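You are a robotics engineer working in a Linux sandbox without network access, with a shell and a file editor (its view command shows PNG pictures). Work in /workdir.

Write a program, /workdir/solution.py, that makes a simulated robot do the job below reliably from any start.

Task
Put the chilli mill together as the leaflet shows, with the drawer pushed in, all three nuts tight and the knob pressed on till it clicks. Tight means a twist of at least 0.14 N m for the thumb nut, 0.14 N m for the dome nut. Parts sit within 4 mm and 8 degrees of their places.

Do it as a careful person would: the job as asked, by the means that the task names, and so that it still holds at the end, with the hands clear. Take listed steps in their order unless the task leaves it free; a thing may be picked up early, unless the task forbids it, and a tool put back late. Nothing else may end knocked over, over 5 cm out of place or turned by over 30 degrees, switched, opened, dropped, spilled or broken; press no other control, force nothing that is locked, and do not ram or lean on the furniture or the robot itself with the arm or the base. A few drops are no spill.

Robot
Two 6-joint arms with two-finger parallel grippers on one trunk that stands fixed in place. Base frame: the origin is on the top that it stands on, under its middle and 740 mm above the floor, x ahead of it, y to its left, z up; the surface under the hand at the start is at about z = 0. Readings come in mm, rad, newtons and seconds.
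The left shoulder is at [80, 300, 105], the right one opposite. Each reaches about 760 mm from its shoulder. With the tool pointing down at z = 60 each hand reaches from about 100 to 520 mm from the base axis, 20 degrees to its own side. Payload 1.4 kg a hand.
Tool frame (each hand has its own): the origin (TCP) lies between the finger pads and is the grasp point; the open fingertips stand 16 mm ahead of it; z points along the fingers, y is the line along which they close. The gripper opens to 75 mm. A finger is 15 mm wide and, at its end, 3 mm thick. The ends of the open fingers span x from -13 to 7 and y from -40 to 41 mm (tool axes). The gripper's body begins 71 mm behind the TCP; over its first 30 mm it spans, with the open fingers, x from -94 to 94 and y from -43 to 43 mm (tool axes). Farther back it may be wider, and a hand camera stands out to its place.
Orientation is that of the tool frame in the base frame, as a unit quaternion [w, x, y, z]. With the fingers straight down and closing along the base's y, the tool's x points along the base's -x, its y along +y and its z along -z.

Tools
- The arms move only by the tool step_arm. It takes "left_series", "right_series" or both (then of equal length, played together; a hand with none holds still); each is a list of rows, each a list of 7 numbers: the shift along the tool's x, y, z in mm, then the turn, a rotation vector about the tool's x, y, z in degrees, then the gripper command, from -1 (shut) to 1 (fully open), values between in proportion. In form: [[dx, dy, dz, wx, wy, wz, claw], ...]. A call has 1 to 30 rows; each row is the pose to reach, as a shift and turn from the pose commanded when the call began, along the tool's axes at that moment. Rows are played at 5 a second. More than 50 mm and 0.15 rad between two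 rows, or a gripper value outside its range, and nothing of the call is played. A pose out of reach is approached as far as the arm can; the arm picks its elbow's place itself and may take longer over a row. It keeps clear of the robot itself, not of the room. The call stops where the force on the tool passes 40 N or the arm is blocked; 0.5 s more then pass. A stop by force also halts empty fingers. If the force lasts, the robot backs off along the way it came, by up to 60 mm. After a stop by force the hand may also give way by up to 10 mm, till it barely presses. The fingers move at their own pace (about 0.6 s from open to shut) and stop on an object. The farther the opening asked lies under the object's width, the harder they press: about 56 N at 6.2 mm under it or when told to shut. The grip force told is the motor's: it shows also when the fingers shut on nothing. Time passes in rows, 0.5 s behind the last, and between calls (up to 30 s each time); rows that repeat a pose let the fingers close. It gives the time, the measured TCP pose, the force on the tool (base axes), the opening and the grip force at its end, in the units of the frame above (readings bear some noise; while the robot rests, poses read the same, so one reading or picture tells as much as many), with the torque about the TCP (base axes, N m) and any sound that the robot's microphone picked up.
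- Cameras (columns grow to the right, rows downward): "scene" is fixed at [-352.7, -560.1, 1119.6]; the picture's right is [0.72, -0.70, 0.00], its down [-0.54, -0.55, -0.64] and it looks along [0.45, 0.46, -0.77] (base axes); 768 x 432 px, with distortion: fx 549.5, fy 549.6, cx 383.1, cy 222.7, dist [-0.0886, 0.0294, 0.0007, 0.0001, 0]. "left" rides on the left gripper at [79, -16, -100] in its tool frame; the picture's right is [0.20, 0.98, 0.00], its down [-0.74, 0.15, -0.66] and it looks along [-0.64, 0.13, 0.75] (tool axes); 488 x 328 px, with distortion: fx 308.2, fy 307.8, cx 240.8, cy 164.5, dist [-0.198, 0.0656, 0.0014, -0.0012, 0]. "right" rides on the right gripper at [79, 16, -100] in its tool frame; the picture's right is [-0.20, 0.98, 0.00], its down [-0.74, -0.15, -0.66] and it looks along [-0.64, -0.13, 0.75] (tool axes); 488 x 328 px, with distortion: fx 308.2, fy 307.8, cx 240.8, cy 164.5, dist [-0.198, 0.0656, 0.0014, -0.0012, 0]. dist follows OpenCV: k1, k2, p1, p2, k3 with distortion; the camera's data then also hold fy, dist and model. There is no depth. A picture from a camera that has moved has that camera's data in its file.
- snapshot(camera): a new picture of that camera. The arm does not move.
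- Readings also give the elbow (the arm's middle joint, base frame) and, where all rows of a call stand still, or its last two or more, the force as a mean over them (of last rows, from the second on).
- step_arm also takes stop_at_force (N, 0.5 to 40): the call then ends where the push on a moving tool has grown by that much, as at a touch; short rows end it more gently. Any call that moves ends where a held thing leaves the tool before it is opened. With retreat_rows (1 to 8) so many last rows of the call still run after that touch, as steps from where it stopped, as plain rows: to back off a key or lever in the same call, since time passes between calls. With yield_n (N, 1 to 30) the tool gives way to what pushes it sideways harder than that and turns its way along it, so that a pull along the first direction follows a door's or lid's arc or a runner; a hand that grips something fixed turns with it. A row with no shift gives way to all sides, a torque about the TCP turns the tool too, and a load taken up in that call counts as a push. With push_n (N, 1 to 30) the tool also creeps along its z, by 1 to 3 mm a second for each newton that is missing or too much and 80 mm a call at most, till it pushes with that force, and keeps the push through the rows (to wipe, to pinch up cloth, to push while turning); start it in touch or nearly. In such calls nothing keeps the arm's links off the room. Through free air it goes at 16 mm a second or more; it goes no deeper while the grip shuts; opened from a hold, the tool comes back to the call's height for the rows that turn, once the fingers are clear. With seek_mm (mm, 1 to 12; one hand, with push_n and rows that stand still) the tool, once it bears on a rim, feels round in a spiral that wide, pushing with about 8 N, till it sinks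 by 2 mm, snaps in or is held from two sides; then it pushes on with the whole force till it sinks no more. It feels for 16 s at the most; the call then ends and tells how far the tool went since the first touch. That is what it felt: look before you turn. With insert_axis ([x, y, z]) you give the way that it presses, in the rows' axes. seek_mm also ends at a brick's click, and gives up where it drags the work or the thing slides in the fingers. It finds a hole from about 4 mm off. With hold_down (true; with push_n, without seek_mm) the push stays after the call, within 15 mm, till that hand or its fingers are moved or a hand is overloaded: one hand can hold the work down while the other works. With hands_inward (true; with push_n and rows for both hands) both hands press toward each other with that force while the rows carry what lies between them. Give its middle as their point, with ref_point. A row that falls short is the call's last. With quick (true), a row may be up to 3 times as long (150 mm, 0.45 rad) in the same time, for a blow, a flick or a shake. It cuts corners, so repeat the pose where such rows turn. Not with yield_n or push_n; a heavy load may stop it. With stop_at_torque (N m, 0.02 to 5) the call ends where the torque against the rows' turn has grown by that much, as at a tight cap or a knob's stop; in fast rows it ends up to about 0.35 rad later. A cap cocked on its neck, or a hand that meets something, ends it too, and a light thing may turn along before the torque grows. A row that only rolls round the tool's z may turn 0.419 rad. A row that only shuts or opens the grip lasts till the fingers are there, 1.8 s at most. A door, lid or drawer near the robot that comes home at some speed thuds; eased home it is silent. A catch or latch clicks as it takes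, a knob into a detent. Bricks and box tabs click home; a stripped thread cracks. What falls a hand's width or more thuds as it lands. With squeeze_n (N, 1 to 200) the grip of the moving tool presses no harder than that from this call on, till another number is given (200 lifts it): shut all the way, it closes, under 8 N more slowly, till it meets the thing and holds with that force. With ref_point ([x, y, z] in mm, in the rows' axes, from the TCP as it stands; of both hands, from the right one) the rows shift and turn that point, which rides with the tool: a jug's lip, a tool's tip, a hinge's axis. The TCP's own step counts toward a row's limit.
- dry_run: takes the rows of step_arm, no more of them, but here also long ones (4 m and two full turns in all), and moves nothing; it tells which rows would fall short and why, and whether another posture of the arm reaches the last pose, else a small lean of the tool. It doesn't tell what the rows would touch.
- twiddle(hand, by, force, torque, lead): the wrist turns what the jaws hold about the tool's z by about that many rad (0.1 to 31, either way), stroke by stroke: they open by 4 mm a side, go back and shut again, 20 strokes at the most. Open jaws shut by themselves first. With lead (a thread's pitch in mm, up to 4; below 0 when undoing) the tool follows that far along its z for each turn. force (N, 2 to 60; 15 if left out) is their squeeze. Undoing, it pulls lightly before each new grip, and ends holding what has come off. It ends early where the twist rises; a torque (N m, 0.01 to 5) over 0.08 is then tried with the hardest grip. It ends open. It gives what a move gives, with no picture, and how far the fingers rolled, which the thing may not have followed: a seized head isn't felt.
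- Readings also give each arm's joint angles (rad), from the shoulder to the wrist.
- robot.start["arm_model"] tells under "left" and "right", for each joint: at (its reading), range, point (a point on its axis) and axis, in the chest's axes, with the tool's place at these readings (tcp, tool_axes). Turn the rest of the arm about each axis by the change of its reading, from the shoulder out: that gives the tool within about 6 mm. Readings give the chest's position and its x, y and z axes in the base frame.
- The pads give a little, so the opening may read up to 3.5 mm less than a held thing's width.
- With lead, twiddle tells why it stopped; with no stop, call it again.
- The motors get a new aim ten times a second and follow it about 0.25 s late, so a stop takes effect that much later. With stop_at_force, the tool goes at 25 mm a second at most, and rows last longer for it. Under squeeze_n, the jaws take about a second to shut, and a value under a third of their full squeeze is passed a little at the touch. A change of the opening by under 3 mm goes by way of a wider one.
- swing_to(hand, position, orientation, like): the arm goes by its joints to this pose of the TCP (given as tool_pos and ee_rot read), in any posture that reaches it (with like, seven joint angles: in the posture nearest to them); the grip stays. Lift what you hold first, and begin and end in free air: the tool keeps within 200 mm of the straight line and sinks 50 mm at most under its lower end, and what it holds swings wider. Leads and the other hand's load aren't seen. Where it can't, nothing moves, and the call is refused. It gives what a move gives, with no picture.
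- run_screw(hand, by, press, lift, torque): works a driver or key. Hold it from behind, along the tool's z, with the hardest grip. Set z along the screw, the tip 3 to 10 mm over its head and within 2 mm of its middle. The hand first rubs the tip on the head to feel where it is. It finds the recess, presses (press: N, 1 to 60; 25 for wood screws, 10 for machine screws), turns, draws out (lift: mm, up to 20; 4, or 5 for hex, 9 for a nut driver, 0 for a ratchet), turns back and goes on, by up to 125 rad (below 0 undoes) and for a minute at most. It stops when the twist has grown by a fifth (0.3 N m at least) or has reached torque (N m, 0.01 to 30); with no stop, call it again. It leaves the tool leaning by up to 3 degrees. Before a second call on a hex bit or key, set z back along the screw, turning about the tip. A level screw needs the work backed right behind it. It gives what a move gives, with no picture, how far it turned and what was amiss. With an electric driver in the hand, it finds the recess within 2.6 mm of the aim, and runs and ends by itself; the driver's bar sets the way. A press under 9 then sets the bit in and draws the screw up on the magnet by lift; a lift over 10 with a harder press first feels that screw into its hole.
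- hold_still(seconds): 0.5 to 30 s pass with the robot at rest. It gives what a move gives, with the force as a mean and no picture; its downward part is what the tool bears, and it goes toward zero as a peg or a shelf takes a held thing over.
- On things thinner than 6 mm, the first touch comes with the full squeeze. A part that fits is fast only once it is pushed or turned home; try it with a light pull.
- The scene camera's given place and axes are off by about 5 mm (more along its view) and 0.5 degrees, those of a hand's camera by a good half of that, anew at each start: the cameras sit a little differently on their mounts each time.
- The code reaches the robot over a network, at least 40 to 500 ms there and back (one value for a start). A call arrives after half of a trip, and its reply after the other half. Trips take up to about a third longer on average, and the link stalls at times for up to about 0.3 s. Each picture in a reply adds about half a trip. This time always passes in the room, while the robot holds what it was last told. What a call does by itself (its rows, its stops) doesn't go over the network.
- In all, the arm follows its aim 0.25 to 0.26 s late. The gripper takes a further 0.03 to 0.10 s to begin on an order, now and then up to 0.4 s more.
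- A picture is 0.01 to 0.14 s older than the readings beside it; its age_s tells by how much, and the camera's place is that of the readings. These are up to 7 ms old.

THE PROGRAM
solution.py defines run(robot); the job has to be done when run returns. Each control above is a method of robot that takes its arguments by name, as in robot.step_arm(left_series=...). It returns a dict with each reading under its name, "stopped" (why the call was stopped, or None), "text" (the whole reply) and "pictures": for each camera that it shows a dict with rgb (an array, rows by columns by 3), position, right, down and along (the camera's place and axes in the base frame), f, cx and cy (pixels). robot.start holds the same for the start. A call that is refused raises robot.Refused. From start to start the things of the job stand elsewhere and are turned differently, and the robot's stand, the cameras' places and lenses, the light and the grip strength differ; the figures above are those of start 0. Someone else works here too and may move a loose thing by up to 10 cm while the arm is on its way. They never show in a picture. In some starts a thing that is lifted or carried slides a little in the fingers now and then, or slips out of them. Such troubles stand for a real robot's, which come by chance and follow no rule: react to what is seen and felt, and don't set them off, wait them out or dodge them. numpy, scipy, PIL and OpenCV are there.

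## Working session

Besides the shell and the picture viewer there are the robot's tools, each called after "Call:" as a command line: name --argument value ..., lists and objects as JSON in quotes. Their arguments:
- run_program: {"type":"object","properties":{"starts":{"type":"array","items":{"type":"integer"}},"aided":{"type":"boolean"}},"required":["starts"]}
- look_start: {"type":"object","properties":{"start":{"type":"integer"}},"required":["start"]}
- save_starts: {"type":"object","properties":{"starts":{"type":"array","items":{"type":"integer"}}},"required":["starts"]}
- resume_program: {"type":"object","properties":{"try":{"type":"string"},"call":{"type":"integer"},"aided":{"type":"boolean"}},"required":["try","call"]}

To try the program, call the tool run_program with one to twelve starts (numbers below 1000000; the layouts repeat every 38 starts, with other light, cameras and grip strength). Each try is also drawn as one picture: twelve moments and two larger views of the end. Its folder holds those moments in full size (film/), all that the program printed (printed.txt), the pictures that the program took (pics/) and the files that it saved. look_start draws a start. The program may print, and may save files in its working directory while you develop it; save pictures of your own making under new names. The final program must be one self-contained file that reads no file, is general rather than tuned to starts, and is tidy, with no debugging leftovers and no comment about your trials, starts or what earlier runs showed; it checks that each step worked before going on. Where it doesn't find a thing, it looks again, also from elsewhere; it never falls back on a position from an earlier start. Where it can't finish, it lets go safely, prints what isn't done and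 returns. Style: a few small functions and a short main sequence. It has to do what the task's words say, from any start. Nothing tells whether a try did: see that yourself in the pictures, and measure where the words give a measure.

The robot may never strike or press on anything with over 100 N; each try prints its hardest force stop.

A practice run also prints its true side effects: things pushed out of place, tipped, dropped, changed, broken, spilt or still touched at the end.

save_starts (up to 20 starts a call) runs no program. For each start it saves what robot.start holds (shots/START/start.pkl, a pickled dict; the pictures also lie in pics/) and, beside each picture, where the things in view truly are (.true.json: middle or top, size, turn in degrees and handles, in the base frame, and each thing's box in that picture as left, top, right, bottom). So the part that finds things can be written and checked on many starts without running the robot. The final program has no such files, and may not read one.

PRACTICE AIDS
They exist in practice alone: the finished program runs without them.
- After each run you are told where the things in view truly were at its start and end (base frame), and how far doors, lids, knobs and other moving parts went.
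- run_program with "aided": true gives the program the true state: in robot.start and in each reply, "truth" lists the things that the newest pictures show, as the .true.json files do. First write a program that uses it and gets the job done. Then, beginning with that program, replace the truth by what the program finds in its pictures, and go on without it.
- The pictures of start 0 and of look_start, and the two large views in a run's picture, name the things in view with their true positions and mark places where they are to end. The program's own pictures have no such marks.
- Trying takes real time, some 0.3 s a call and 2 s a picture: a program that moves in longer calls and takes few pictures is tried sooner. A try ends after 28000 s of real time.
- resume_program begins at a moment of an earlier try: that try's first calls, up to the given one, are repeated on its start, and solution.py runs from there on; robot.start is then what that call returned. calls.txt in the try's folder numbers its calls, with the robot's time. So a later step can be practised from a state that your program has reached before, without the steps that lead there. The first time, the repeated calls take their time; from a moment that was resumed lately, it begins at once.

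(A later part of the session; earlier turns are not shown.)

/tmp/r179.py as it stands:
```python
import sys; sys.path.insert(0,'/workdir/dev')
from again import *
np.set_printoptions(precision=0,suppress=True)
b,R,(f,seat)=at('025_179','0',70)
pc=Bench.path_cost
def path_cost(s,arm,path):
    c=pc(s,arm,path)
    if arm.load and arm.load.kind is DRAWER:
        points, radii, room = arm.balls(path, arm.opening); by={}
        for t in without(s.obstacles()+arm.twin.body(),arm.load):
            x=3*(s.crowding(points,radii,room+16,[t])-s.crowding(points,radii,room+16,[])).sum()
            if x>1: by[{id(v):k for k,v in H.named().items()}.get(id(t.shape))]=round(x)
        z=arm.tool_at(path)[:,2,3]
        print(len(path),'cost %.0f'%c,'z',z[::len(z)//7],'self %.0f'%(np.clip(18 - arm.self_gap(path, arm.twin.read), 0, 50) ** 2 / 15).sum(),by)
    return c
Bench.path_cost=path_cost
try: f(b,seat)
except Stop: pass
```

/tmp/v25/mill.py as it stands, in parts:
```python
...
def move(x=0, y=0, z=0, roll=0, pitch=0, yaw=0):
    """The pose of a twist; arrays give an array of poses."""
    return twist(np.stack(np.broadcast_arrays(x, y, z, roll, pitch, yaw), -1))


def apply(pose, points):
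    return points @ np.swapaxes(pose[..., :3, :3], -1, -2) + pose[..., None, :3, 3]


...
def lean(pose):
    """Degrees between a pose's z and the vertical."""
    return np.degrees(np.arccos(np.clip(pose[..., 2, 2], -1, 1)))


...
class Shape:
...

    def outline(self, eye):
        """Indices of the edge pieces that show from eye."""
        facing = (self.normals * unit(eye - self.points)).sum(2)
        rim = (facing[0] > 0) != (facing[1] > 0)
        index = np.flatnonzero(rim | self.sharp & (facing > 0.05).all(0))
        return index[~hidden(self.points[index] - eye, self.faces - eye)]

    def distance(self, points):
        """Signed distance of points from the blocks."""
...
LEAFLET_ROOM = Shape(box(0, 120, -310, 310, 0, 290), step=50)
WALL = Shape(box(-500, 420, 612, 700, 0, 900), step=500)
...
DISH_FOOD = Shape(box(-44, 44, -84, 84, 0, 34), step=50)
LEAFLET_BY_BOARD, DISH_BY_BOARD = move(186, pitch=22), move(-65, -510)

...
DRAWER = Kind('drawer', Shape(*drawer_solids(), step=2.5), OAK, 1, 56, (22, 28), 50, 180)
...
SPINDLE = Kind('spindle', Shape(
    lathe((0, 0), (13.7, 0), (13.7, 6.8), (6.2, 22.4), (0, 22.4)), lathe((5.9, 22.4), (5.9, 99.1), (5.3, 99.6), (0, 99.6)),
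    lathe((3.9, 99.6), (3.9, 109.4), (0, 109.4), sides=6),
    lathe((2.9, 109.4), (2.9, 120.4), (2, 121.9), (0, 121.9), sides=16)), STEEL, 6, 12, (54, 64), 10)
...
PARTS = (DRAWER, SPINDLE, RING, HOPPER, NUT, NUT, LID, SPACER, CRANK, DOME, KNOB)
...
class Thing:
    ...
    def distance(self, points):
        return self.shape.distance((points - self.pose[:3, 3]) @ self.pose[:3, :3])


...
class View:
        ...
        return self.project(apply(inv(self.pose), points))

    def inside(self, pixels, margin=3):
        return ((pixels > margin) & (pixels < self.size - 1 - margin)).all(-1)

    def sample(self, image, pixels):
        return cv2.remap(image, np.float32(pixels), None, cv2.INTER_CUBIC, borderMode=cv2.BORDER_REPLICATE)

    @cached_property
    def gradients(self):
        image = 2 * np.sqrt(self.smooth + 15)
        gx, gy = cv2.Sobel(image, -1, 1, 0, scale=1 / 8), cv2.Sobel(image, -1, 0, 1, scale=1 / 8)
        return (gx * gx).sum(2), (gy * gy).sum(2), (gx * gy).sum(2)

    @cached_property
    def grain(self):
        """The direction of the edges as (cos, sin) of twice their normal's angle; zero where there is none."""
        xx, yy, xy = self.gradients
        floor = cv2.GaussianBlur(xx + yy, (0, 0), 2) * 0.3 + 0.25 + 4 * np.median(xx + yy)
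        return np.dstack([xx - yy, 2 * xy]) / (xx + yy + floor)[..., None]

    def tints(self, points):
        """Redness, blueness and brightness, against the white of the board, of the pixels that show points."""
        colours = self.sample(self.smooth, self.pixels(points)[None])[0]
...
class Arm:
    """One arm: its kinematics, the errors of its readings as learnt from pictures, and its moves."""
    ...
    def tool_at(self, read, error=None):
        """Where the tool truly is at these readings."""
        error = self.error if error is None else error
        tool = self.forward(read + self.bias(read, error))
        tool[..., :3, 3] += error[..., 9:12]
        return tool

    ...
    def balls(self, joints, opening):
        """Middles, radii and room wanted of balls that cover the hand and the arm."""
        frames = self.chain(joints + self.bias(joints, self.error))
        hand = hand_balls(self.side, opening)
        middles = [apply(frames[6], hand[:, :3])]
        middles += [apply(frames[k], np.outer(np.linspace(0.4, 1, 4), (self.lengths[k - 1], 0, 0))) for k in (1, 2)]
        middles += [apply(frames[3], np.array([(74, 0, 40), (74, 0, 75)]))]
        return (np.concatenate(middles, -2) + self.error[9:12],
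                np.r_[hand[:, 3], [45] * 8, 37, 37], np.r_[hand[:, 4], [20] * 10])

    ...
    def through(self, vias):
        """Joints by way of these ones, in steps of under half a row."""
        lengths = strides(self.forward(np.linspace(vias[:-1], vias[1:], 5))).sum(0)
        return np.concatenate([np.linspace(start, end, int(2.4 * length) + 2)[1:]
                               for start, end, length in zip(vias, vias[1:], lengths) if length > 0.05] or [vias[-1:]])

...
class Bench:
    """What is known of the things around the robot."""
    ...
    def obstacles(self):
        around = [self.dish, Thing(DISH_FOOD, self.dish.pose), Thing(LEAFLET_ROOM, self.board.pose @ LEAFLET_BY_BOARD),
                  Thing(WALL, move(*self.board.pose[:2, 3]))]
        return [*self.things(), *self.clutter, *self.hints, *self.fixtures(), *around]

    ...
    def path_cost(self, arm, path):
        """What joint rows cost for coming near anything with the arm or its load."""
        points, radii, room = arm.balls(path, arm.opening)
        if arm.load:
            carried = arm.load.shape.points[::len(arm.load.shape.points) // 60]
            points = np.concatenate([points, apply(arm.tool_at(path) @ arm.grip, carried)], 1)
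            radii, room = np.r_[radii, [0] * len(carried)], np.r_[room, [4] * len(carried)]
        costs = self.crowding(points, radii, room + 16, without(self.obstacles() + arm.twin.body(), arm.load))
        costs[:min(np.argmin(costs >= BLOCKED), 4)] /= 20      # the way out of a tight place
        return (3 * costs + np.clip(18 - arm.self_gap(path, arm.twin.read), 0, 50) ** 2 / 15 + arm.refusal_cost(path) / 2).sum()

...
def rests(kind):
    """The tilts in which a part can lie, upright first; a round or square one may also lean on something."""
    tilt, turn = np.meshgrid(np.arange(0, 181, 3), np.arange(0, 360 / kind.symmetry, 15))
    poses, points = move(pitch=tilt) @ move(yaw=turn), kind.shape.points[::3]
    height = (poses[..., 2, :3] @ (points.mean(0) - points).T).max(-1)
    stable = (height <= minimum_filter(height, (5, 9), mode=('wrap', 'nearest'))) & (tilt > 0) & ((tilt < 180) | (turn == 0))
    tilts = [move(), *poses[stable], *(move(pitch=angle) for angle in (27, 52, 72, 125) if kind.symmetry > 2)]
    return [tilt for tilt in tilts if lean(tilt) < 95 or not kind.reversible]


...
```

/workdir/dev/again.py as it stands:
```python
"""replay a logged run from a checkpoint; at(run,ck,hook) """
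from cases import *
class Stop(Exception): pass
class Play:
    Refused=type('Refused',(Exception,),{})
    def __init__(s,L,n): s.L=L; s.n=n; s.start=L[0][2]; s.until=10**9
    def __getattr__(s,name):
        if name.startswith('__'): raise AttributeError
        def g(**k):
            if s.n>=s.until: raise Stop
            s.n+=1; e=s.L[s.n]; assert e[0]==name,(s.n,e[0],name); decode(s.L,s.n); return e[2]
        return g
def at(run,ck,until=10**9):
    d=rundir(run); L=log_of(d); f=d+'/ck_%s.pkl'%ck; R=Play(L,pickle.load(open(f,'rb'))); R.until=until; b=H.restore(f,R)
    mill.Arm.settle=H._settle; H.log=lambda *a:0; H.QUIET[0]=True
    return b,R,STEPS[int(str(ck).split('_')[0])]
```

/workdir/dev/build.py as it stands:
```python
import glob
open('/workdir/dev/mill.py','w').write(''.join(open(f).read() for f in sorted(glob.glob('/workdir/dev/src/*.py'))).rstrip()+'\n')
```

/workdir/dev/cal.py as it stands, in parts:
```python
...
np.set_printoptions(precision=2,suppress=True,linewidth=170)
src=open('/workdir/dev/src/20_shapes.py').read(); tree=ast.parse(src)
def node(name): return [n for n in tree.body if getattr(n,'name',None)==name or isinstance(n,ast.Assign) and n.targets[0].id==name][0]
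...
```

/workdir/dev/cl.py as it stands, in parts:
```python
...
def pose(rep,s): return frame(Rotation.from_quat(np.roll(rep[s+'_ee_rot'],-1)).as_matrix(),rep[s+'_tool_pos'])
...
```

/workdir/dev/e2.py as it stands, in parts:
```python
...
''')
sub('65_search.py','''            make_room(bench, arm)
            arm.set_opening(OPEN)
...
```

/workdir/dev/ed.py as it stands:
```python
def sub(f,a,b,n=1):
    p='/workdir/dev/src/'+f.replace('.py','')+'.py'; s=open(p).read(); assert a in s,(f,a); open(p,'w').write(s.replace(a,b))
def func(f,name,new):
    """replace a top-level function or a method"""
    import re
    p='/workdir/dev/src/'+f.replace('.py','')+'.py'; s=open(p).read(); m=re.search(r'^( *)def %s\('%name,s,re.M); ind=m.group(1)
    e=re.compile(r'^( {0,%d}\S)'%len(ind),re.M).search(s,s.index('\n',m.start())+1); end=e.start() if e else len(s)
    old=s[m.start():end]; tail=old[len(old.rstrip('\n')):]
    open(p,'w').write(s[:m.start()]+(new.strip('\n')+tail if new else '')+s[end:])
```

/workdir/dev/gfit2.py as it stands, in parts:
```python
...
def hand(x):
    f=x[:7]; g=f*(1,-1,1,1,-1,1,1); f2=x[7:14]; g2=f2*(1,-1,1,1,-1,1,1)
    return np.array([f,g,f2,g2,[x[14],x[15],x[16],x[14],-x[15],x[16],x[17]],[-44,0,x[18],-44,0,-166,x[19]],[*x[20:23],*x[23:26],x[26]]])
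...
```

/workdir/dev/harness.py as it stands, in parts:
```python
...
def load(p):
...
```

View /workdir/shots/28/pics/000_scene.png

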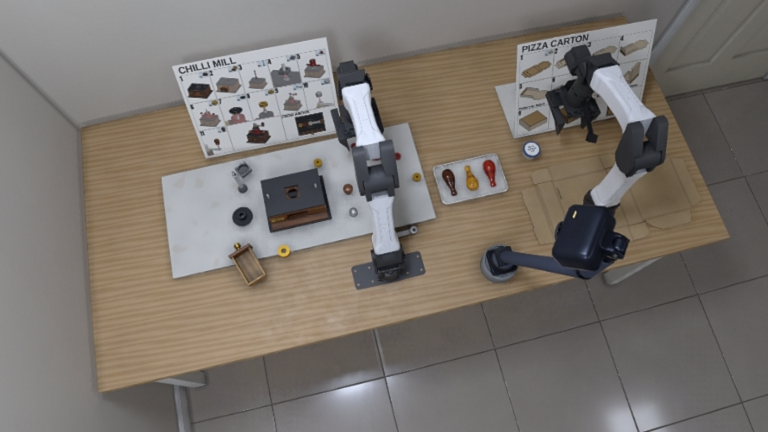

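```bash
cd /workdir/dev; python - <<'E'
import pickle
for s in range(38):
    d=pickle.load(open(f'/workdir/shots/{s}/start.pkl','rb'))
    if s in (0,4,17,27,28,37): print(s,d['left_tool_pos'],d['right_tool_pos'],d['right_ee_rot'])
E
python - <<'E'
from ed import *
sub('20_shapes','LEAFLET_BY_BOARD, DISH_BY_BOARD = move(186, pitch=22), move(-65, -510)','LEAFLETS_BY_BOARD, DISH_BY_BOARD = move([186, 35], [0, -890], pitch=22), move(-65, -510)')
sub('50_plan','''        around = [self.dish, Thing(DISH_FOOD, self.dish.pose), Thing(LEAFLET_ROOM, self.board.pose @ LEAFLET_BY_BOARD),
                  Thing(WALL, move(*self.board.pose[:2, 3]))]''','''        around = [self.dish, Thing(DISH_FOOD, self.dish.pose), Thing(WALL, move(*self.board.pose[:2, 3])),
                  *(Thing(LEAFLET_ROOM, pose) for pose in self.board.pose @ LEAFLETS_BY_BOARD)]''')
sub('40_arm','''        middles += [apply(frames[k], np.outer(np.linspace(0.4, 1, 4), (self.lengths[k - 1], 0, 0))) for k in (1, 2)]''','''        middles += [apply(frames[k], np.outer(shares, (self.lengths[k - 1], 0, 0))) for k, shares in ((1, (0.75, 1)), (2, (0.25, 0.5, 0.75, 1)))]''')
sub('40_arm','np.r_[hand[:, 3], [45] * 8, 37, 37], np.r_[hand[:, 4], [20] * 10])','np.r_[hand[:, 3], [45] * 6, 37, 37], np.r_[hand[:, 4], [20] * 8])')
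sub('20_shapes','''    def outline(self, eye):''','''    @cached_property
    def filling(self):
        """Middles and radius of balls that fill the blocks."""
        pitch = max(self.radius / 4.5, 5)
        grid = self.middle + pitch * np.array(list(product(range(-5, 6), repeat=3)))
        return grid[self.distance(grid) < pitch / 3], 0.6 * pitch

    def outline(self, eye):''')
sub('50_plan','''            carried = arm.load.shape.points[::len(arm.load.shape.points) // 60]
''','''            carried, radius = arm.load.shape.filling
''')
sub('50_plan','np.r_[radii, [0] * len(carried)], np.r_[room, [4] * len(carried)]','np.r_[radii, [radius] * len(carried)], np.r_[room, [4] * len(carried)]')
E
python build.py; python - <<'E'
import sys; sys.path.insert(0,'/workdir/dev')
from mill import *
for k in dict.fromkeys(PARTS):
    p,r=k.shape.filling; d=norm(k.shape.points[:,None]-p,axis=2).min(1)-r
    print(k.name,len(p),'r %.1f'%r,'uncovered max %.1f mean %.1f'%(d.max(),d.mean()),'stick out %.1f'%(k.shape.distance(p).max()+r))
E
grep -n "LEAFLET_BY" *.py | grep -v mill.py
```

```text
0 [399.1, 292.0, 115.2] [400.1, -292.0, 122.2] [-0.003, 0.004, 1.0, 0.01]
4 [306.5, 292.3, 115.0] [400.7, -293.1, 122.1] [-0.003, 0.003, 1.0, 0.009]
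17 [400.6, 292.5, 110.9] [399.9, -292.6, 123.2] [-0.004, 0.005, 1.0, 0.01]
27 [399.5, 291.7, 117.2] [308.1, -292.8, 123.8] [-0.001, 0.004, 1.0, 0.011]
28 [400.2, 293.1, 117.6] [307.6, -293.9, 124.8] [-0.001, 0.005, 1.0, 0.009]
37 [400.3, 293.1, 125.3] [398.2, -292.4, 119.3] [-0.002, 0.004, 1.0, 0.009]
drawer 109 r 9.1 uncovered max 3.4 mean -2.1 stick out 13.5
spindle 17 r 8.3 uncovered max 3.6 mean -1.4 stick out 8.5
burr ring 147 r 3.5 uncovered max 1.2 mean -0.2 stick out 3.3
hopper 33 r 11.0 uncovered max 6.5 mean 0.1 stick out 17.0
thumb nut 51 r 3.0 uncovered max 1.7 mean 0.1 stick out 1.8
lid 95 r 4.0 uncovered max 2.2 mean -0.4 stick out 5.7
spacer ring 135 r 3.0 uncovered max 0.5 mean -0.8 stick out 4.2
crank 23 r 6.7 uncovered max 2.8 mean -1.0 stick out 9.5
dome nut 105 r 3.0 uncovered max 1.7 mean -0.4 stick out 2.9
knob 203 r 3.0 uncovered max 1.3 mean -0.4 stick out 3.9
```

```bash
cd /workdir/dev; python - <<'E'
from ed import *
func('20_shapes','filling','''
    def filling(self):
        """Middles and radii of balls that fill the blocks."""
        pitch = max(self.radius / 6, 7)
        grid = self.middle + pitch * np.array(list(product(range(-6, 7), repeat=3)))
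        radii = np.minimum(5 - self.distance(grid), 0.7 * pitch)
        return grid[radii > 1], radii[radii > 1]
''')
sub('50_plan','carried, radius = arm.load.shape.filling','carried, sizes = arm.load.shape.filling')
sub('50_plan','np.r_[radii, [radius] * len(carried)]','np.r_[radii, sizes]')
sub('65_search','''    tilts = [move(), *poses[stable], *(move(pitch=angle) for angle in (27, 52, 72, 125) if kind.symmetry > 2)]
''','''    leans = (27, 52, 72, 125)[:3 if kind.shape.radius > 40 else 4] if kind.symmetry > 2 else ()
    tilts = [move(), *poses[stable], *(move(pitch=angle) for angle in leans)]
''')
E
python build.py; python - <<'E'
import sys; sys.path.insert(0,'/workdir/dev')
from mill import *
for k in dict.fromkeys(PARTS):
    p,r=k.shape.filling; d=(norm(k.shape.points[:,None]-p,axis=2)-r).min(1)
    print(k.name,len(p),'r %.1f'%r.mean(),'uncovered max %.1f mean %.1f'%(d.max(),d.mean()),'stick out %.1f'%(k.shape.distance(p)+r).max(), [int(lean(t)) for t in rests(k)])
E
export OPENBLAS_NUM_THREADS=1; timeout 500 python /tmp/r179.py 2>&1 | tail -60
```

```text
drawer 207 r 6.2 uncovered max 4.1 mean -0.2 stick out 5.0 [0, 89, 177, 89, 111, 72, 111, 89]
spindle 37 r 5.5 uncovered max 2.7 mean -0.9 stick out 5.0 [0, 96, 27, 51, 72]
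burr ring 135 r 3.5 uncovered max 1.5 mean -1.0 stick out 5.0 [0, 89, 27, 51, 72]
hopper 115 r 6.2 uncovered max 5.9 mean 0.3 stick out 5.0 [0, 180, 89]
thumb nut 51 r 3.5 uncovered max 1.0 mean -1.0 stick out 5.0 [0, 50, 89, 180, 27, 51, 72, 125]
lid 213 r 3.0 uncovered max 1.9 mean -0.7 stick out 5.0 [0, 180, 27, 51, 72, 125]
spacer ring 75 r 3.6 uncovered max 2.0 mean -0.8 stick out 5.0 [0, 89, 27, 51, 72]
crank 60 r 3.7 uncovered max 3.1 mean -0.5 stick out 5.0 [0, 89, 117, 89, 117, 171, 153]
dome nut 81 r 2.9 uncovered max 1.4 mean -0.8 stick out 5.0 [0, 92, 180, 27, 51, 72, 125]
knob 147 r 3.5 uncovered max 0.8 mean -1.0 stick out 5.0 [0, 81, 180, 27, 51, 72, 125]
Traceback (most recent call last):
  File "/tmp/r179.py", line 17, in <module>
    try: f(b,seat)
         ~^^^^^^^^
  File "/workdir/dev/mill.py", line 1898, in fit_drawer
    clear_lane(bench)
    ~~~~~~~~~~^^^^^^^
  File "/workdir/dev/mill.py", line 1855, in clear_lane
    take(bench, part, carry)
    ~~~~^^^^^^^^^^^^^^^^^^^^
  File "/workdir/dev/mill.py", line 1600, in take
    grasp(bench, part, carry)
    ~~~~~^^^^^^^^^^^^^^^^^^^^
  File "/workdir/dev/mill.py", line 1583, in grasp
    sticking = arm.settle(arm.line(move(z=rise) @ carry.pick(part), 70), 1.5, limit=10)
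  File "/workdir/dev/mill.py", line 773, in settle
    reply = self.follow(path, rest=1)
  File "/workdir/dev/mill.py", line 753, in follow
    return self.command([*aims, *[aims[-1]] * rest], **options)
           ~~~~~~~~~~~~^^^^^^^^^^^^^^^^^^^^^^^^^^^^^^^^^^^^^^^^
  File "/workdir/dev/mill.py", line 732, in command
    reply, rows = self.play(np.concatenate([np.linspace([*leg[0], row[6]], row, count + 1)[1:]
                  ~~~~~~~~~^^^^^^^^^^^^^^^^^^^^^^^^^^^^^^^^^^^^^^^^^^^^^^^^^^^^^^^^^^^^^^^^^^^
  File "/workdir/dev/mill.py", line 708, in play
    reply = self.call('step_arm', **{self.side + '_series': series.tolist()}, **options)
  File "/workdir/dev/mill.py", line 682, in call
    reply = getattr(self.robot, control)(**arguments)
  File "/workdir/dev/again.py", line 11, in g
    s.n+=1; e=s.L[s.n]; assert e[0]==name,(s.n,e[0],name); decode(s.L,s.n); return e[2]
                               ^^^^^^^^^^
AssertionError: (47, 'snapshot', 'step_arm')
```

```bash
cd /workdir/dev; cat > /tmp/r179b.py <<'E'
import sys; sys.path.insert(0,'/tmp/v25'); import mill; sys.path.insert(0,'/workdir/dev')
from again import *
import importlib.util as U
sp=U.spec_from_file_location('new','/workdir/dev/mill.py'); new=U.module_from_spec(sp); sys.modules['new']=new; sp.loader.exec_module(new)
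np.set_printoptions(precision=0,suppress=True)
b,R,(f,seat)=at('025_179','0',70)
route=Bench.route
def r2(s,arm,goal):
    if arm.load and arm.load.kind is DRAWER:
        old=route(s,arm,goal); print('old z',arm.tool_at(old)[:,2,3])
        Arm.balls=new.Arm.balls; DRAWER.shape.filling=new.DRAWER.shape.filling
        def pc(s,arm,path):
            c=new.Bench.path_cost(s,arm,path); z=arm.tool_at(path)[:,2,3]; print(len(path),'cost %.0f'%c,z[::len(z)//7]); return c
        Bench.path_cost=pc
        t=time.time(); p=route(s,arm,goal); print('new z',arm.tool_at(p)[:,2,3],time.time()-t)
        sp=[x for x in s.loose if x.kind is SPINDLE][0]
        for q in (old,p): print('gap', DRAWER.shape.distance(apply(inv(arm.tool_at(arm.through(q))@arm.grip),apply(sp.pose,sp.shape.points[::5]))).min())
        raise Stop
    return route(s,arm,goal)
Bench.route=r2
try: f(b,seat)
except Stop: pass
E
export OPENBLAS_NUM_THREADS=1; timeout 500 python /tmp/r179b.py 2>&1 | tail -60
```

```text
old z [111. 151. 173. 173. 168. 166. 164. 162. 161. 161. 160. 160. 160. 161. 161. 163. 164. 167. 170. 172. 170. 134.  98.  63.]
Traceback (most recent call last):
  File "/tmp/r179b.py", line 21, in <module>
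    try: f(b,seat)
         ~^^^^^^^^
  File "/tmp/v25/mill.py", line 1890, in fit_drawer
    carry = fetch(bench, DRAWER, home @ move([-64, -103, -103, -104], [0, 18, -18, 0], [0, 5, 5, 20], yaw=[0, -11, 11, 0]))
  File "/tmp/v25/mill.py", line 1681, in fetch
    set_down(bench, carry.arm, carry.goal)
    ~~~~~~~~^^^^^^^^^^^^^^^^^^^^^^^^^^^^^^
  File "/tmp/v25/mill.py", line 1635, in set_down
    travel(bench, arm, move(z=25) @ pose @ inv(arm.grip))
    ~~~~~~^^^^^^^^^^^^^^^^^^^^^^^^^^^^^^^^^^^^^^^^^^^^^^^
  File "/tmp/v25/mill.py", line 1138, in travel
    go(bench, arm, arm.nearest(tool))
    ~~^^^^^^^^^^^^^^^^^^^^^^^^^^^^^^^
  File "/tmp/v25/mill.py", line 1133, in go
    if arm.follow(bench.route(arm, joints))['stopped'] or norm((arm.tool - arm.tool_at(joints))[:3, 3]) > 35:
                  ~~~~~~~~~~~^^^^^^^^^^^^^
  File "/tmp/r179b.py", line 15, in r2
    t=time.time(); p=route(s,arm,goal); print('new z',arm.tool_at(p)[:,2,3],time.time()-t)
      ^^^^
NameError: name 'time' is not defined. Did you forget to import 'time'?
```

```bash
cd /workdir/dev; sed -i '1s/import sys;/import sys,time;/' /tmp/r179b.py; export OPENBLAS_NUM_THREADS=1; timeout 500 python /tmp/r179b.py 2>&1 | tail -60
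```

```text
old z [111. 151. 173. 173. 168. 166. 164. 162. 161. 161. 160. 160. 160. 161. 161. 163. 164. 167. 170. 172. 170. 134.  98.  63.]
34 cost 66706 [68. 62. 58. 56. 54. 54. 55. 57. 61.]
35 cost 63471 [68. 63. 60. 58. 59. 61. 66.]
38 cost 66505 [72. 66. 60. 57. 57. 60. 66. 71.]
40 cost 34 [ 86. 116. 112. 110. 110. 111. 113. 119.]
43 cost 20843 [ 86. 120. 111. 108. 108. 112. 122.  63.]
44 cost 202868 [71. 64. 59. 57. 57. 60. 65. 66.]
45 cost 202868 [72. 64. 59. 57. 57. 60. 65. 71.]
45 cost 0 [ 90. 168. 164. 163. 163. 164. 168.  98.]
new z [ 90. 131. 170. 168. 166. 165. 164. 164. 163. 163. 163. 163. 163. 163. 163. 164. 165. 166. 168. 170. 134.  98.  63.] 0.21276569366455078
gap -0.6347601196731034
gap 16.688152339342974
```

```bash
cd /workdir/runs; ls | tail -30; for d in 025_*; do echo $d; grep -n -i -E "heard|snap[^s]|click" $d/out.txt | cut -c1-170 | head -8; done
```

```text
023_start4
023_start5
023_start6
023_start7
023_start8
023_start9
024_start114
024_start117
024_start120
024_start122
024_start125
024_start128
024_start131
024_start137
024_start139
024_start146
024_start148
024_start150
025_start160
025_start163
025_start169
025_start170
025_start171
025_start178
025_start179
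025_start180
025_start181
025_start183
025_start186
025_start188
025_start160
891:[808 1803s]   text: heard: snap
025_start163
904:[756 1494s]   text: heard: snap
025_start169
1192:[993 2322s]   text: heard: snap
025_start170
874:[742 1479s]   text: heard: snap
025_start171
867:[811 1362s]   text: heard: snap
025_start178
835:[723 1261s]   text: heard: snap
025_start179
025_start180
1145:[931 1708s]   text: heard: snap
025_start181
1400:[871 1771s]   text: heard: snap
025_start183
838:[755 1555s]   text: heard: thud | stopped in row 30 (right hand): the held thing left the tool; the commanded pose is now the measured one
901:[814 1698s]   text: heard: thud | stopped in row 9 (right hand): the held thing left the tool; the commanded pose is now the measured one
1265:[1144 2315s]   text: heard: snap
025_start186
867:[805 1352s]   text: heard: snap
025_start188
956:[784 1364s]   text: heard: snap
```

```bash
cd /workdir/runs; grep -h -B3 -A6 "heard: snap" 025_start160/out.txt 025_start181/out.txt | cut -c1-200; echo; grep -n -E "STEP 10|press|TROUBLE|load knob|snap$|let go|CONFIRMED knob" 025_start169/out.txt | tail -50 | cut -c1-200; for d in 02[2-4]_*; do echo -n "$d: "; grep -c "heard: snap" $d/out.txt;  done 2>/dev/null | tr '\n' ' '
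```

```text
[807 1800s]    sight right s64 l1100 [-0.64 -1.01  0.86 -0.16 -0.11  0.25]
[807 1800s]    fit knob s54 l302 [-0.03 -0.07  0.08  0.05  0.26 -0.09] at [325.79 -61.48 185.13] lean 0.3 yaw 123.3
[807 1800s]   load knob [  2.89 -78.91 175.11   0.28   0.27 123.04] spindle[316.  10. 137.] y-95 t1 knob[320. -69. 202.] y175 t1
[808 1803s]   text: heard: snap
[808 1803s] press 6 [-0.9, -0.1, 1.4]
[809 1803s]    sight right s60 l1292 [-0.21  0.29  0.36 -0.26 -0.04 -0.1 ]
[809 1803s]    fit knob s57 l302 [-0.05 -0.   -0.02  0.02 -0.31  0.04] at [323.48 -62.06 181.06] lean 0.9 yaw 123.2
[809 1803s]   load knob [  0.57 -79.48 171.04   0.49   1.03 122.91] spindle[316.  10. 137.] y-96 t1 knob[318. -70. 198.] y175 t1
[815 1812s]      settle 6 miss [ 0.46 -0.16  1.12] slack 0.39 
[816 1812s]    sight right s77 l535 [ 0.7   0.35 -0.83 -0.13  0.09 -0.13]
--
[870 1768s]    sight right s61 l1393 [-0.02  0.46  0.59 -0.06 -0.05 -0.03]
[870 1768s]    fit knob s53 l297 [-0.5  -0.08  0.36 -0.05 -0.49 -0.27] at [301.56 -53.4  183.05] lean 0.1 yaw 41.5
[870 1768s]   load knob [-10.7  -77.63 173.07   0.06   0.03  41.68] spindle[316.  10. 137.] y-106 t0 knob[306. -67. 200.] y63 t0
[871 1771s]   text: heard: snap
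[871 1771s] press 6 [0.1, 0.9, 0.8]
[872 1771s]    sight right s61 l1452 [-0.09 -0.17  0.25 -0.06 -0.05  0.07]
[872 1771s]    fit knob s58 l296 [-0.52 -0.08  0.61 -0.03  0.02 -0.27] at [300.88 -54.53 181.09] lean 0.8 yaw 41.7
[872 1771s]   load knob [-11.37 -78.76 171.12  -0.45   0.73  41.9 ] spindle[316.   9. 137.] y-106 t1 knob[305. -69. 198.] y63 t1
[878 1780s]      settle 6 miss [-0.1  -0.8   0.82] slack 0.38 
[879 1780s]    sight right s62 l663 [-0.1  -0.86 -0.03  0.33  0.04  0.14]

285:[260 564s] let go [316.47 -20.7  162.38]
359:[324 745s] let go [278.55 -19.3  131.43]
389:[355 800s] let go [ 314.77 -154.69  158.98]
471:[433 1023s] let go [ 318.17 -174.59  149.59]
509:[475 1101s] let go [ 285.34 -100.5   192.53]
546:[522 1182s] let go [293.24 -47.79 191.18]
570:[547 1228s] let go [ 248.94 -427.3    57.83]
588:[566 1253s] TROUBLE the crank is not in the fingers
589:[569 1258s] let go [ 255.81 -366.99   70.93]
640:[624 1370s] let go [ 295.71 -111.94  219.26]
667:[650 1415s] let go [300.61 -89.08 249.1 ]
783:[735 1648s] let go [293.87 -70.18 242.27]
786:[739 1653s] let go [ 312.6  -173.97  241.17]
814:[740 1653s] STEP 10 knob
927:[838 1954s]   load knob [-148.22 -163.25   26.32  111.19    1.54 -136.92] spindle[315. -90. 137.] y-102 t0 knob[ 149. -253.   41.] y-83 t78
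930:[840 1962s]   load knob [ -75.07 -162.76   39.61   55.29   80.69  -69.61] spindle[315. -90. 137.] y-102 t0 knob[ 243. -273.   49.] y11 t90
934:[842 1964s]   load knob [ -75.02 -162.76   19.47   55.94   80.82  -69.11] spindle[315. -90. 137.] y-102 t0 knob[ 244. -271.   30.] y11 t90
935:[845 1971s] let go [ 243.   -278.1    68.35]
952:[871 2016s]   load knob [ -79.78 -160.33   43.     56.34   67.89  -69.52] spindle[315. -90. 137.] y-102 t0 knob[ 238. -269.   54.] y12 t80
955:[873 2024s]   load knob [  0.65 -80.62 221.78   0.62  -2.8   59.97] spindle[315. -90. 137.] y-102 t0 knob[ 316. -169.  249.] y176 t3
959:[879 2032s]   load knob [ -1.59 -79.22 196.41   0.4   -0.24  60.41] spindle[315. -90. 137.] y-102 t0 knob[ 314. -168.  224.] y176 t1
988:[884 2040s]   load knob [ -0.14 -79.5  197.43   0.53  -0.46  59.98] spindle[315. -90. 137.] y-102 t0 knob[ 316. -167.  224.] y176 t1
991:[887 2049s]   load knob [  8.36 -77.21 188.85  -0.9   -3.87  60.54] spindle[316. -91. 137.] y-100 t2 knob[ 324. -166.  216.] y176 t3
995:[889 2052s]   load knob [  0.62 -80.71 198.23  -0.13  -0.25  60.86] spindle[316. -90. 137.] y-103 t1 knob[ 317. -169.  225.] y176 t2
1024:[893 2057s]   load knob [ -0.51 -79.67 195.5   -0.17   0.04  59.92] spindle[316. -90. 137.] y-103 t1 knob[ 316. -167.  222.] y176 t2
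1027:[896 2067s]   load knob [  1.71 -77.56 174.68   0.06  -0.14  60.39] spindle[316. -90. 137.] y-107 t1 knob[ 318. -166.  202.] y176 t2
1028:[897 2070s] press 6 [-0.5, 0.6, -1.6]
1031:[898 2070s]   load knob [ -1.76 -79.09 171.84   0.43   1.29  59.97] spindle[315. -91. 137.] y-108 t2 knob[ 315. -167.  199.] y176 t3
1032:[899 2074s] press 12 [-0.6, 0.3, -0.1]
1035:[900 2074s]   load knob [ -3.1  -77.78 169.89   1.     1.97  60.92] spindle[315. -91. 137.] y-109 t2 knob[ 314. -166.  197.] y176 t3
1036:[901 2078s] press 18 [0.3, -0.1, 0.6]
1039:[902 2078s]   load knob [ -3.89 -76.27 168.29   1.73   2.57  60.62] spindle[315. -91. 137.] y-109 t2 knob[ 313. -165.  196.] y177 t3
1043:[905 2082s]   load knob [ -0.62 -75.91 172.77   1.61   2.29  60.73] spindle[315. -90. 137.] y-109 t1 knob[ 316. -164.  200.] y177 t3
1047:[912 2092s]   load knob [ -1.02 -77.93 172.62   1.63   2.43  60.5 ] spindle[315. -90. 137.] y-109 t1 knob[ 316. -166.  200.] y177 t3
1051:[914 2095s]   load knob [ -0.64 -77.67 170.73   1.58   2.5   61.27] spindle[315. -90. 137.] y-109 t1 knob[ 316. -166.  198.] y177 t3
1052:[916 2099s] let go [ 314.23 -169.18  247.62]
1060:[920 2106s] TROUBLE the knob is not on its seat
1090:[922 2110s] STEP 10 knob
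1152:[981 2288s]   load knob [  11.81 -218.87   36.88  -56.23   62.05   70.83] spindle[316. -90. 137.] y-113 t0 knob[ 329. -292.   51.] y-171 t77
1155:[984 2303s]   load knob [-26.28 -80.85 216.27  -1.09   0.98 -10.88] spindle[316. -90. 137.] y-113 t0 knob[ 290. -170.  243.] y128 t1
1159:[986 2305s]   load knob [-25.29 -76.65 198.51   0.68   0.29 -11.32] spindle[316. -90. 137.] y-113 t0 knob[ 291. -166.  225.] y129 t1
1188:[989 2310s]   load knob [-25.15 -75.49 195.17  -0.18   0.18 -10.78] spindle[316. -90. 137.] y-113 t0 knob[ 291. -165.  222.] y130 t1
1191:[992 2319s]   load knob [-25.64 -74.33 175.07   0.29   0.68  -9.96] spindle[315. -90. 137.] y-111 t0 knob[ 291. -164.  201.] y131 t1
1192:[993 2322s]   text: heard: snap
1193:[993 2322s] press 6 [-1.4, -0.2, 0.1]
1196:[994 2322s]   load knob [-25.5  -74.32 172.15   0.18   0.49 -10.27] spindle[316. -90. 137.] y-111 t0 knob[ 291. -164.  198.] y131 t0
1200:[996 2328s]   load knob [ -1.77 -78.86 170.78   1.63   2.58 -15.21] spindle[317. -90. 137.] y-96 t2 knob[ 315. -169.  197.] y126 t2
1204:[1000 2333s]   load knob [ -0.35 -78.82 170.86   1.72   2.55 -15.78] spindle[317. -90. 137.] y-95 t2 knob[ 316. -170.  197.] y126 t3
1205:[1002 2337s] let go [ 268.07 -155.12  212.59]
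1208:[1003 2337s] CONFIRMED knob spindle[316. -91. 137.] y-95 t1 ring[315. -90.  91.] y-180 t0 hopper[316. -90. 119.] y90 t0 lid[317. -91. 153.] y-60 t0 ring[317. -91. 169.] y-173 t0 crank[ 316. -130.
022_start103: 1 022_start107: 0 022_start113: 1 022_start42: 1 022_start47: 1 022_start48: 1 022_start50: 0 022_start62: 0 022_start66: 0 022_start71: 1 022_start77: 1 022_start89: 1 023_start0: 0 023_start1: 0 023_start10: 0 023_start11: 0 023_start2: 0 023_start3: 0 023_start4: 0 023_start5: 0 023_start6: 0 023_start7: 0 023_start8: 0 023_start9: 0 024_start114: 1 024_start117: 1 024_start120: 1 024_start122: 1 024_start125: 0 024_start128: 1 024_start131: 0 024_start137: 1 024_start139: 1 024_start146: 1 024_start148: 0 024_start150: 1 
```

```bash
cd /workdir/runs; sed -n '783,816p;955,1027p' 025_start169/out.txt | cut -c1-170
```

```text
[735 1648s] let go [293.87 -70.18 242.27]
[736 1648s]    fit dome nut s51 l170 [ 0.83 -0.34  1.7   0.13  0.06  0.05] at [315.44 -86.81 189.44] lean 0.1 yaw -0.6
[736 1648s] HEIGHT 2.4 crank[ 316. -130.  187.] y-90 t2 nut[315. -24. 102.] y-162 t0 nut[ 315. -156.  102.] y-131 t0 nut[316. -92. 197.] y146 t1
[739 1653s] let go [ 312.6  -173.97  241.17]
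[740 1653s]    sight right s41 l284 [ 0.54 -0.08  0.34 -0.05  0.04  0.17]
[740 1653s]    fit crank s26 l436 [ 0.07  0.59  0.13 -2.87 -0.26 -6.42] at [314.7  -85.9  174.46] lean 2.9 yaw -6.7
[740 1653s]    fit crank s9 l498 [ 0.1   1.18  2.96 -5.91 -2.45  0.64] at [314.74 -85.31 177.3 ] lean 6.4 yaw 15.4
[740 1653s]    fit crank s5 l586 [-0.04  0.15  0.57 -1.88 -1.36  4.11] at [314.59 -86.34 174.91] lean 2.3 yaw 33.9
[740 1653s]    fit crank s10 l517 [ 0.09  1.22  2.65 -1.79 -2.06  8.97] at [314.73 -85.27 176.98] lean 2.7 yaw 53.7
[740 1653s]    fit crank s10 l532 [ 0.19 -0.26  1.26  0.25 -4.06  4.96] at [314.82 -86.75 175.59] lean 4.1 yaw 64.7
[740 1653s]    fit crank s12 l517 [-0.04  0.22  0.63 -0.03 -1.9   2.45] at [314.59 -86.26 174.97] lean 1.9 yaw 77.2
[740 1653s]    fit crank s16 l484 [-0.3  -0.01  0.11 -0.31  0.18 -1.13] at [314.32 -86.5  174.44] lean 0.4 yaw 88.6
[740 1653s]    fit crank s18 l426 [-0.61  0.03 -0.2  -0.6   2.87 -5.13] at [314.02 -86.45 174.13] lean 2.9 yaw 99.6
[740 1653s]    fit crank s21 l384 [ -0.79  -0.23  -1.1   -1.47   2.97 -14.45] at [313.84 -86.71 173.23] lean 3.3 yaw 105.3
[740 1653s]    fit crank s10 l309 [-0.22  0.22  0.27 -0.74 -0.07 -1.38] at [314.41 -86.27 174.6 ] lean 0.7 yaw 133.4
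[740 1653s]    fit crank s13 l192 [-0.2   0.23  0.41 -0.33 -0.37  3.19] at [314.43 -86.26 174.74] lean 0.5 yaw 153.0
[740 1653s]    fit crank s14 l126 [-0.22  0.24  0.33 -0.53 -0.25 -0.1 ] at [314.41 -86.25 174.67] lean 0.6 yaw 164.7
[740 1653s]    fit crank s9 l241 [-0.22  0.25  0.42 -0.19 -0.36 -3.84] at [314.41 -86.23 174.76] lean 0.4 yaw 175.9
[740 1653s]    fit crank s8 l343 [-0.17  0.14  0.19 -1.34 -0.27  2.77] at [314.45 -86.35 174.52] lean 1.4 yaw -162.5
[740 1653s]    fit crank s11 l420 [ 0.01  0.06 -0.   -2.94 -1.31  8.19] at [314.64 -86.43 174.33] lean 3.2 yaw -142.0
[740 1653s]    fit crank s13 l473 [ 0.03  0.27  0.26 -1.66 -1.4   4.58] at [314.66 -86.22 174.59] lean 2.2 yaw -130.7
[740 1653s]    fit crank s13 l519 [-0.06  0.31  0.15 -1.7  -0.64  0.71] at [314.57 -86.17 174.48] lean 1.8 yaw -119.5
[740 1653s]    fit crank s14 l569 [-0.1   0.18  0.01 -2.11 -0.44  0.59] at [314.53 -86.31 174.34] lean 2.2 yaw -104.6
[740 1653s]    fit crank s14 l579 [-0.38  0.53  0.97 -1.83  1.2  -3.72] at [314.26 -85.95 175.3 ] lean 2.2 yaw -94.0
[740 1653s]    fit crank s17 l585 [-0.39  0.94  1.31 -5.49  2.11 -8.5 ] at [314.25 -85.54 175.64] lean 5.9 yaw -83.7
[740 1653s]    fit crank s4 l335 [-0.18 -0.93 -2.88  0.47 -2.45 12.76] at [314.43 -87.41 171.46] lean 2.5 yaw -47.5
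[740 1653s]    fit crank s14 l389 [ 0.06  0.66  0.3   0.07 -1.37 -1.45] at [314.7  -85.83 174.63] lean 1.4 yaw -46.7
[740 1653s]    fit crank s14 l390 [ -0.04   0.46   0.35   0.11  -1.48 -16.15] at [314.59 -86.02 174.68] lean 1.5 yaw -46.4
[740 1653s]    fit crank s12 l472 [-0.6   0.12  0.17  1.72  1.21 16.79] at [314.03 -86.36 174.51] lean 2.1 yaw 1.6
[740 1653s] DONE 9 dome nut
[740 1653s] CHECKPOINT 10
[740 1653s] STEP 10 knob
[740 1653s] plan ['knob'] -> right 2.9 tilt 45 az 160
[748 1672s]    sight right s63 l1329 [-0.64 -0.13 -1.07  0.14 -0.13 -0.2 ]
[873 2024s]   load knob [  0.65 -80.62 221.78   0.62  -2.8   59.97] spindle[315. -90. 137.] y-102 t0 knob[ 316. -169.  249.] y176 t3
[878 2032s]      settle 5 miss [-1.32  0.21 -1.75] slack 0.33 
[879 2032s]    sight right s49 l566 [-0.3   0.09  0.63 -0.12 -0.1   0.04]
[879 2032s]    fit knob s67 l268 [ 0.08  0.02 -0.22 -0.01 -0.7  -0.07] at [ 312.13 -165.68  206.44] lean 0.5 yaw 59.8
[879 2032s]   load knob [ -1.59 -79.22 196.41   0.4   -0.24  60.41] spindle[315. -90. 137.] y-102 t0 knob[ 314. -168.  224.] y176 t1
[880 2032s]    sight right s49 l566 [-0.04 -0.02  0.38 -0.06 -0.04 -0.05]
[880 2032s]    fit crank s31 l441 [-0.17 -0.1   0.42 -2.96  0.57 -6.05] at [314.45 -86.59 174.75] lean 3.0 yaw -6.3
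[880 2032s]    fit crank s7 l558 [-0.33  0.21  0.21 -0.73  0.05  2.23] at [314.3  -86.27 174.54] lean 0.7 yaw 17.0
[880 2032s]    fit crank s10 l554 [ 0.06  1.2   0.12 -1.52 -1.66 -4.44] at [314.7  -85.29 174.45] lean 2.3 yaw 25.3
[880 2032s]    fit crank s7 l477 [-0.14  1.23  0.91 -1.95 -0.76  4.94] at [314.5  -85.26 175.24] lean 2.1 yaw 49.7
[880 2032s]    fit crank s7 l463 [-0.35  0.61  0.62  0.14  0.23  1.03] at [314.29 -85.87 174.95] lean 0.3 yaw 60.8
[880 2032s]    fit crank s8 l413 [-0.15  0.21  0.59  0.08 -1.78 -0.35] at [314.48 -86.27 174.92] lean 1.8 yaw 74.4
[880 2032s]    fit crank s8 l439 [ -0.21  -1.18   0.3   -0.2   -1.04 -18.69] at [314.4  -87.67 174.63] lean 1.1 yaw 71.1
[880 2032s]    fit crank s8 l215 [-0.11  0.22  0.73  0.6  -2.29 -0.36] at [314.52 -86.27 175.06] lean 2.4 yaw 104.4
[880 2032s]    fit crank s10 l115 [-0.4  -0.57 -1.58  0.35 -0.48 -0.49] at [314.22 -87.05 172.75] lean 0.6 yaw 119.3
[880 2032s]    fit crank s12 l141 [-0.2   0.04  0.29 -0.17 -0.67 -0.43] at [314.43 -86.45 174.63] lean 0.7 yaw 134.3
[880 2032s]    fit crank s16 l139 [-0.19  0.16  0.44  0.08 -1.   -1.07] at [314.43 -86.33 174.77] lean 1.0 yaw 148.7
[880 2032s]    fit crank s14 l146 [-0.19  0.13  0.42  0.09 -0.87 -3.14] at [314.43 -86.36 174.75] lean 0.9 yaw 161.6
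[880 2032s]    fit crank s14 l211 [-0.24  0.14  0.4   0.25 -0.74 -7.3 ] at [314.39 -86.35 174.73] lean 0.8 yaw 172.5
[880 2032s]    fit crank s9 l330 [-0.16  0.15  0.28 -0.81 -0.7   2.39] at [314.47 -86.34 174.61] lean 1.1 yaw -162.8
[880 2032s]    fit crank s10 l386 [-0.14  0.17  0.38 -0.64 -0.93  0.15] at [314.49 -86.31 174.71] lean 1.1 yaw -150.1
[880 2032s]    fit crank s10 l410 [-0.07  0.29  0.66  0.22 -0.9  -4.33] at [314.56 -86.2  174.99] lean 0.9 yaw -139.6
[880 2032s]    fit crank s11 l452 [ 0.05  0.79  1.98  0.17  0.7  -6.34] at [314.69 -85.7  176.31] lean 0.7 yaw -126.6
[880 2032s]    fit crank s11 l464 [-0.13  1.03  2.82  0.51  1.26 -8.87] at [314.51 -85.46 177.15] lean 1.4 yaw -114.1
[880 2032s]    fit crank s12 l559 [-0.51 -1.02 -2.37  0.47 -0.47 -1.49] at [314.11 -87.5  171.96] lean 0.7 yaw -91.7
[880 2032s]    fit crank s8 l611 [-0.27 -0.14  0.23 -0.17 -0.99 -1.09] at [314.35 -86.63 174.56] lean 1.0 yaw -76.3
[880 2032s]    fit crank s5 l602 [-0.16  0.01 -0.45 -1.53 -0.01  1.18] at [314.47 -86.48 173.88] lean 1.5 yaw -59.0
[880 2032s]    fit crank s6 l554 [-0.25  0.39  0.   -3.5   1.64 -2.1 ] at [314.38 -86.1  174.34] lean 3.9 yaw -47.3
[880 2032s]    fit crank s6 l492 [-0.34 -0.56 -0.04  1.08 -1.43 -3.56] at [314.28 -87.05 174.29] lean 1.8 yaw -33.8
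[880 2032s]    fit crank s13 l514 [-0.35 -0.    0.07  0.24 -0.09 13.68] at [314.28 -86.49 174.4 ] lean 0.3 yaw -1.5
[883 2040s]      settle 3 miss [-0.14  0.05  0.73] slack 0.33 
[884 2040s]    sight right s49 l564 [ 0.07  0.36  0.29 -0.1  -0.04  0.02]
[884 2040s]    fit knob s65 l268 [ 0.2   0.   -0.41  0.3  -0.51  0.35] at [ 313.59 -165.98  207.46] lean 0.7 yaw 59.3
[884 2040s]   load knob [ -0.14 -79.5  197.43   0.53  -0.46  59.98] spindle[315. -90. 137.] y-102 t0 knob[ 316. -167.  224.] y176 t1
[887 2049s]    sight right s52 l619 [ 0.41 -0.12  0.41 -0.1   0.07  0.65]
[887 2049s]    fit knob s61 l268 [ 0.   -0.02 -0.06  0.16 -0.24  0.27] at [ 322.11 -163.79  198.88] lean 3.8 yaw 59.9
[887 2049s]   load knob [  8.36 -77.21 188.85  -0.9   -3.87  60.54] spindle[316. -91. 137.] y-100 t2 knob[ 324. -166.  216.] y176 t3
[888 2052s]      settle 1 miss [ 1.16 -0.84  1.22] slack 0.32 
[889 2052s]    sight right s46 l573 [-0.15  0.32  0.35 -0.1  -0.04 -0.13]
[889 2052s]    fit knob s64 l272 [ 0.08  0.03 -0.11 -0.53 -0.01 -0.55] at [ 314.32 -167.2   208.26] lean 0.3 yaw 60.2
[889 2052s]   load knob [  0.62 -80.71 198.23  -0.13  -0.25  60.86] spindle[316. -90. 137.] y-103 t1 knob[ 317. -169.  225.] y176 t2
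[890 2052s]    sight right s47 l574 [-0.02 -0.02  0.21 -0.03 -0.03 -0.04]
[890 2052s]    fit crank s29 l453 [ 0.16 -0.04  0.4  -2.9  -0.21 -7.24] at [314.78 -86.53 174.73] lean 2.9 yaw -7.5
[890 2052s]    fit crank s12 l549 [-0.1   0.52  0.24 -1.69  1.11  6.31] at [314.54 -85.96 174.57] lean 2.0 yaw 21.1
[890 2052s]    fit crank s12 l560 [ 0.05  0.58  0.93  0.92 -1.52 -2.37] at [314.69 -85.9  175.26] lean 1.8 yaw 27.4
[890 2052s]    fit crank s5 l501 [-0.09 -0.28  0.62 -1.05 -0.64  5.19] at [314.53 -86.77 174.95] lean 1.2 yaw 50.0
[890 2052s]    fit crank s5 l465 [-0.14 -0.33  0.9  -0.71 -0.56 -0.53] at [314.48 -86.82 175.23] lean 0.9 yaw 59.2
[890 2052s]    fit crank s8 l400 [-0.05  0.41  0.65 -0.01 -0.56  0.96] at [314.58 -86.08 174.99] lean 0.6 yaw 75.7
[890 2052s]    fit crank s5 l311 [-0.14 -0.18 -0.76 -0.36 -0.52  0.95] at [314.49 -86.66 173.57] lean 0.6 yaw 90.7
[890 2052s]    fit crank s9 l215 [-0.44 -0.63 -1.82  0.74  0.51 -1.01] at [314.18 -87.11 172.51] lean 0.9 yaw 103.8
[890 2052s]    fit crank s11 l142 [-0.01  0.1   0.44 -0.29 -0.53 -0.08] at [314.62 -86.39 174.77] lean 0.6 yaw 119.7
[890 2052s]    fit crank s9 l146 [-0.04 -0.02  0.25 -0.67 -0.16 -2.58] at [314.59 -86.5  174.58] lean 0.7 yaw 132.2
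[890 2052s]    fit crank s16 l148 [-0.02  0.09  0.43 -0.3  -0.51 -0.92] at [314.61 -86.39 174.76] lean 0.6 yaw 148.9
[890 2052s]    fit crank s15 l149 [-0.02  0.06  0.39 -0.37 -0.49 -3.88] at [314.61 -86.43 174.72] lean 0.6 yaw 160.9
[890 2052s]    fit crank s15 l161 [-0.2  -0.61 -1.5   0.16 -0.5  -8.34] at [314.42 -87.09 172.83] lean 0.5 yaw 171.4
[890 2052s]    fit crank s10 l308 [-0.01  0.08  0.41 -0.36 -0.49 -1.28] at [314.62 -86.41 174.74] lean 0.6 yaw -166.5
[890 2052s]    fit crank s10 l352 [-0.01  0.15  0.57 -0.29 -0.62 -3.17] at [314.62 -86.33 174.9 ] lean 0.7 yaw -153.4
[890 2052s]    fit crank s10 l406 [-0.07  0.16  0.66  0.43  0.05 -4.63] at [314.56 -86.33 174.99] lean 0.4 yaw -139.9
[890 2052s]    fit crank s7 l451 [-0.12  0.2   0.82  1.16  0.44 -8.19] at [314.51 -86.28 175.15] lean 1.2 yaw -128.4
[890 2052s]    fit crank s20 l554 [-0.13 -1.91 -4.43  0.32 -2.01 10.98] at [314.48 -88.39 169.9 ] lean 2.0 yaw -94.2
[890 2052s]    fit crank s15 l561 [-0.16 -1.16 -2.95 -0.52 -0.71  3.21] at [314.45 -87.65 171.38] lean 0.9 yaw -87.0
[890 2052s]    fit crank s10 l576 [ 0.05  0.16  0.5  -0.82 -0.98 -4.56] at [314.67 -86.32 174.83] lean 1.3 yaw -79.8
[890 2052s]    fit crank s7 l613 [-0.36 -0.76 -0.11 -2.3   0.53 -8.95] at [314.26 -87.25 174.22] lean 2.4 yaw -69.2
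[890 2052s]    fit crank s5 l544 [-0.15  0.14  0.72  0.5  -0.14  0.2 ] at [314.48 -86.35 175.06] lean 0.5 yaw -45.0
[890 2052s]    fit crank s7 l494 [-0.04 -0.18  0.23 -0.6  -1.14 -2.86] at [314.59 -86.66 174.56] lean 1.3 yaw -33.1
[890 2052s]    fit crank s18 l500 [-0.21 -0.4   0.47  0.54 -0.28 10.82] at [314.41 -86.88 174.8 ] lean 0.6 yaw -4.4
[892 2057s]      settle 2 miss [-0.35 -0.44  0.14] slack 0.33 
[893 2057s]    sight right s48 l582 [-0.76  0.15 -0.17  0.01 -0.18 -0.1 ]
[893 2057s]    fit knob s65 l268 [-0.   -0.    0.01  0.19  0.05  0.2 ] at [ 313.21 -166.15  205.52] lean 0.2 yaw 59.3
[893 2057s]   load knob [ -0.51 -79.67 195.5   -0.17   0.04  59.92] spindle[316. -90. 137.] y-103 t1 knob[ 316. -167.  222.] y176 t2
[896 2067s]    sight right s46 l703 [ 0.53 -0.12 -0.2   0.02  0.    0.11]
[896 2067s]    fit knob s61 l275 [ 0.05  0.05 -0.07  0.22  0.04  0.29] at [ 315.45 -164.06  184.71] lean 0.1 yaw 59.7
[896 2067s]   load knob [  1.71 -77.56 174.68   0.06  -0.14  60.39] spindle[316. -90. 137.] y-107 t1 knob[ 318. -166.  202.] y176 t2
```

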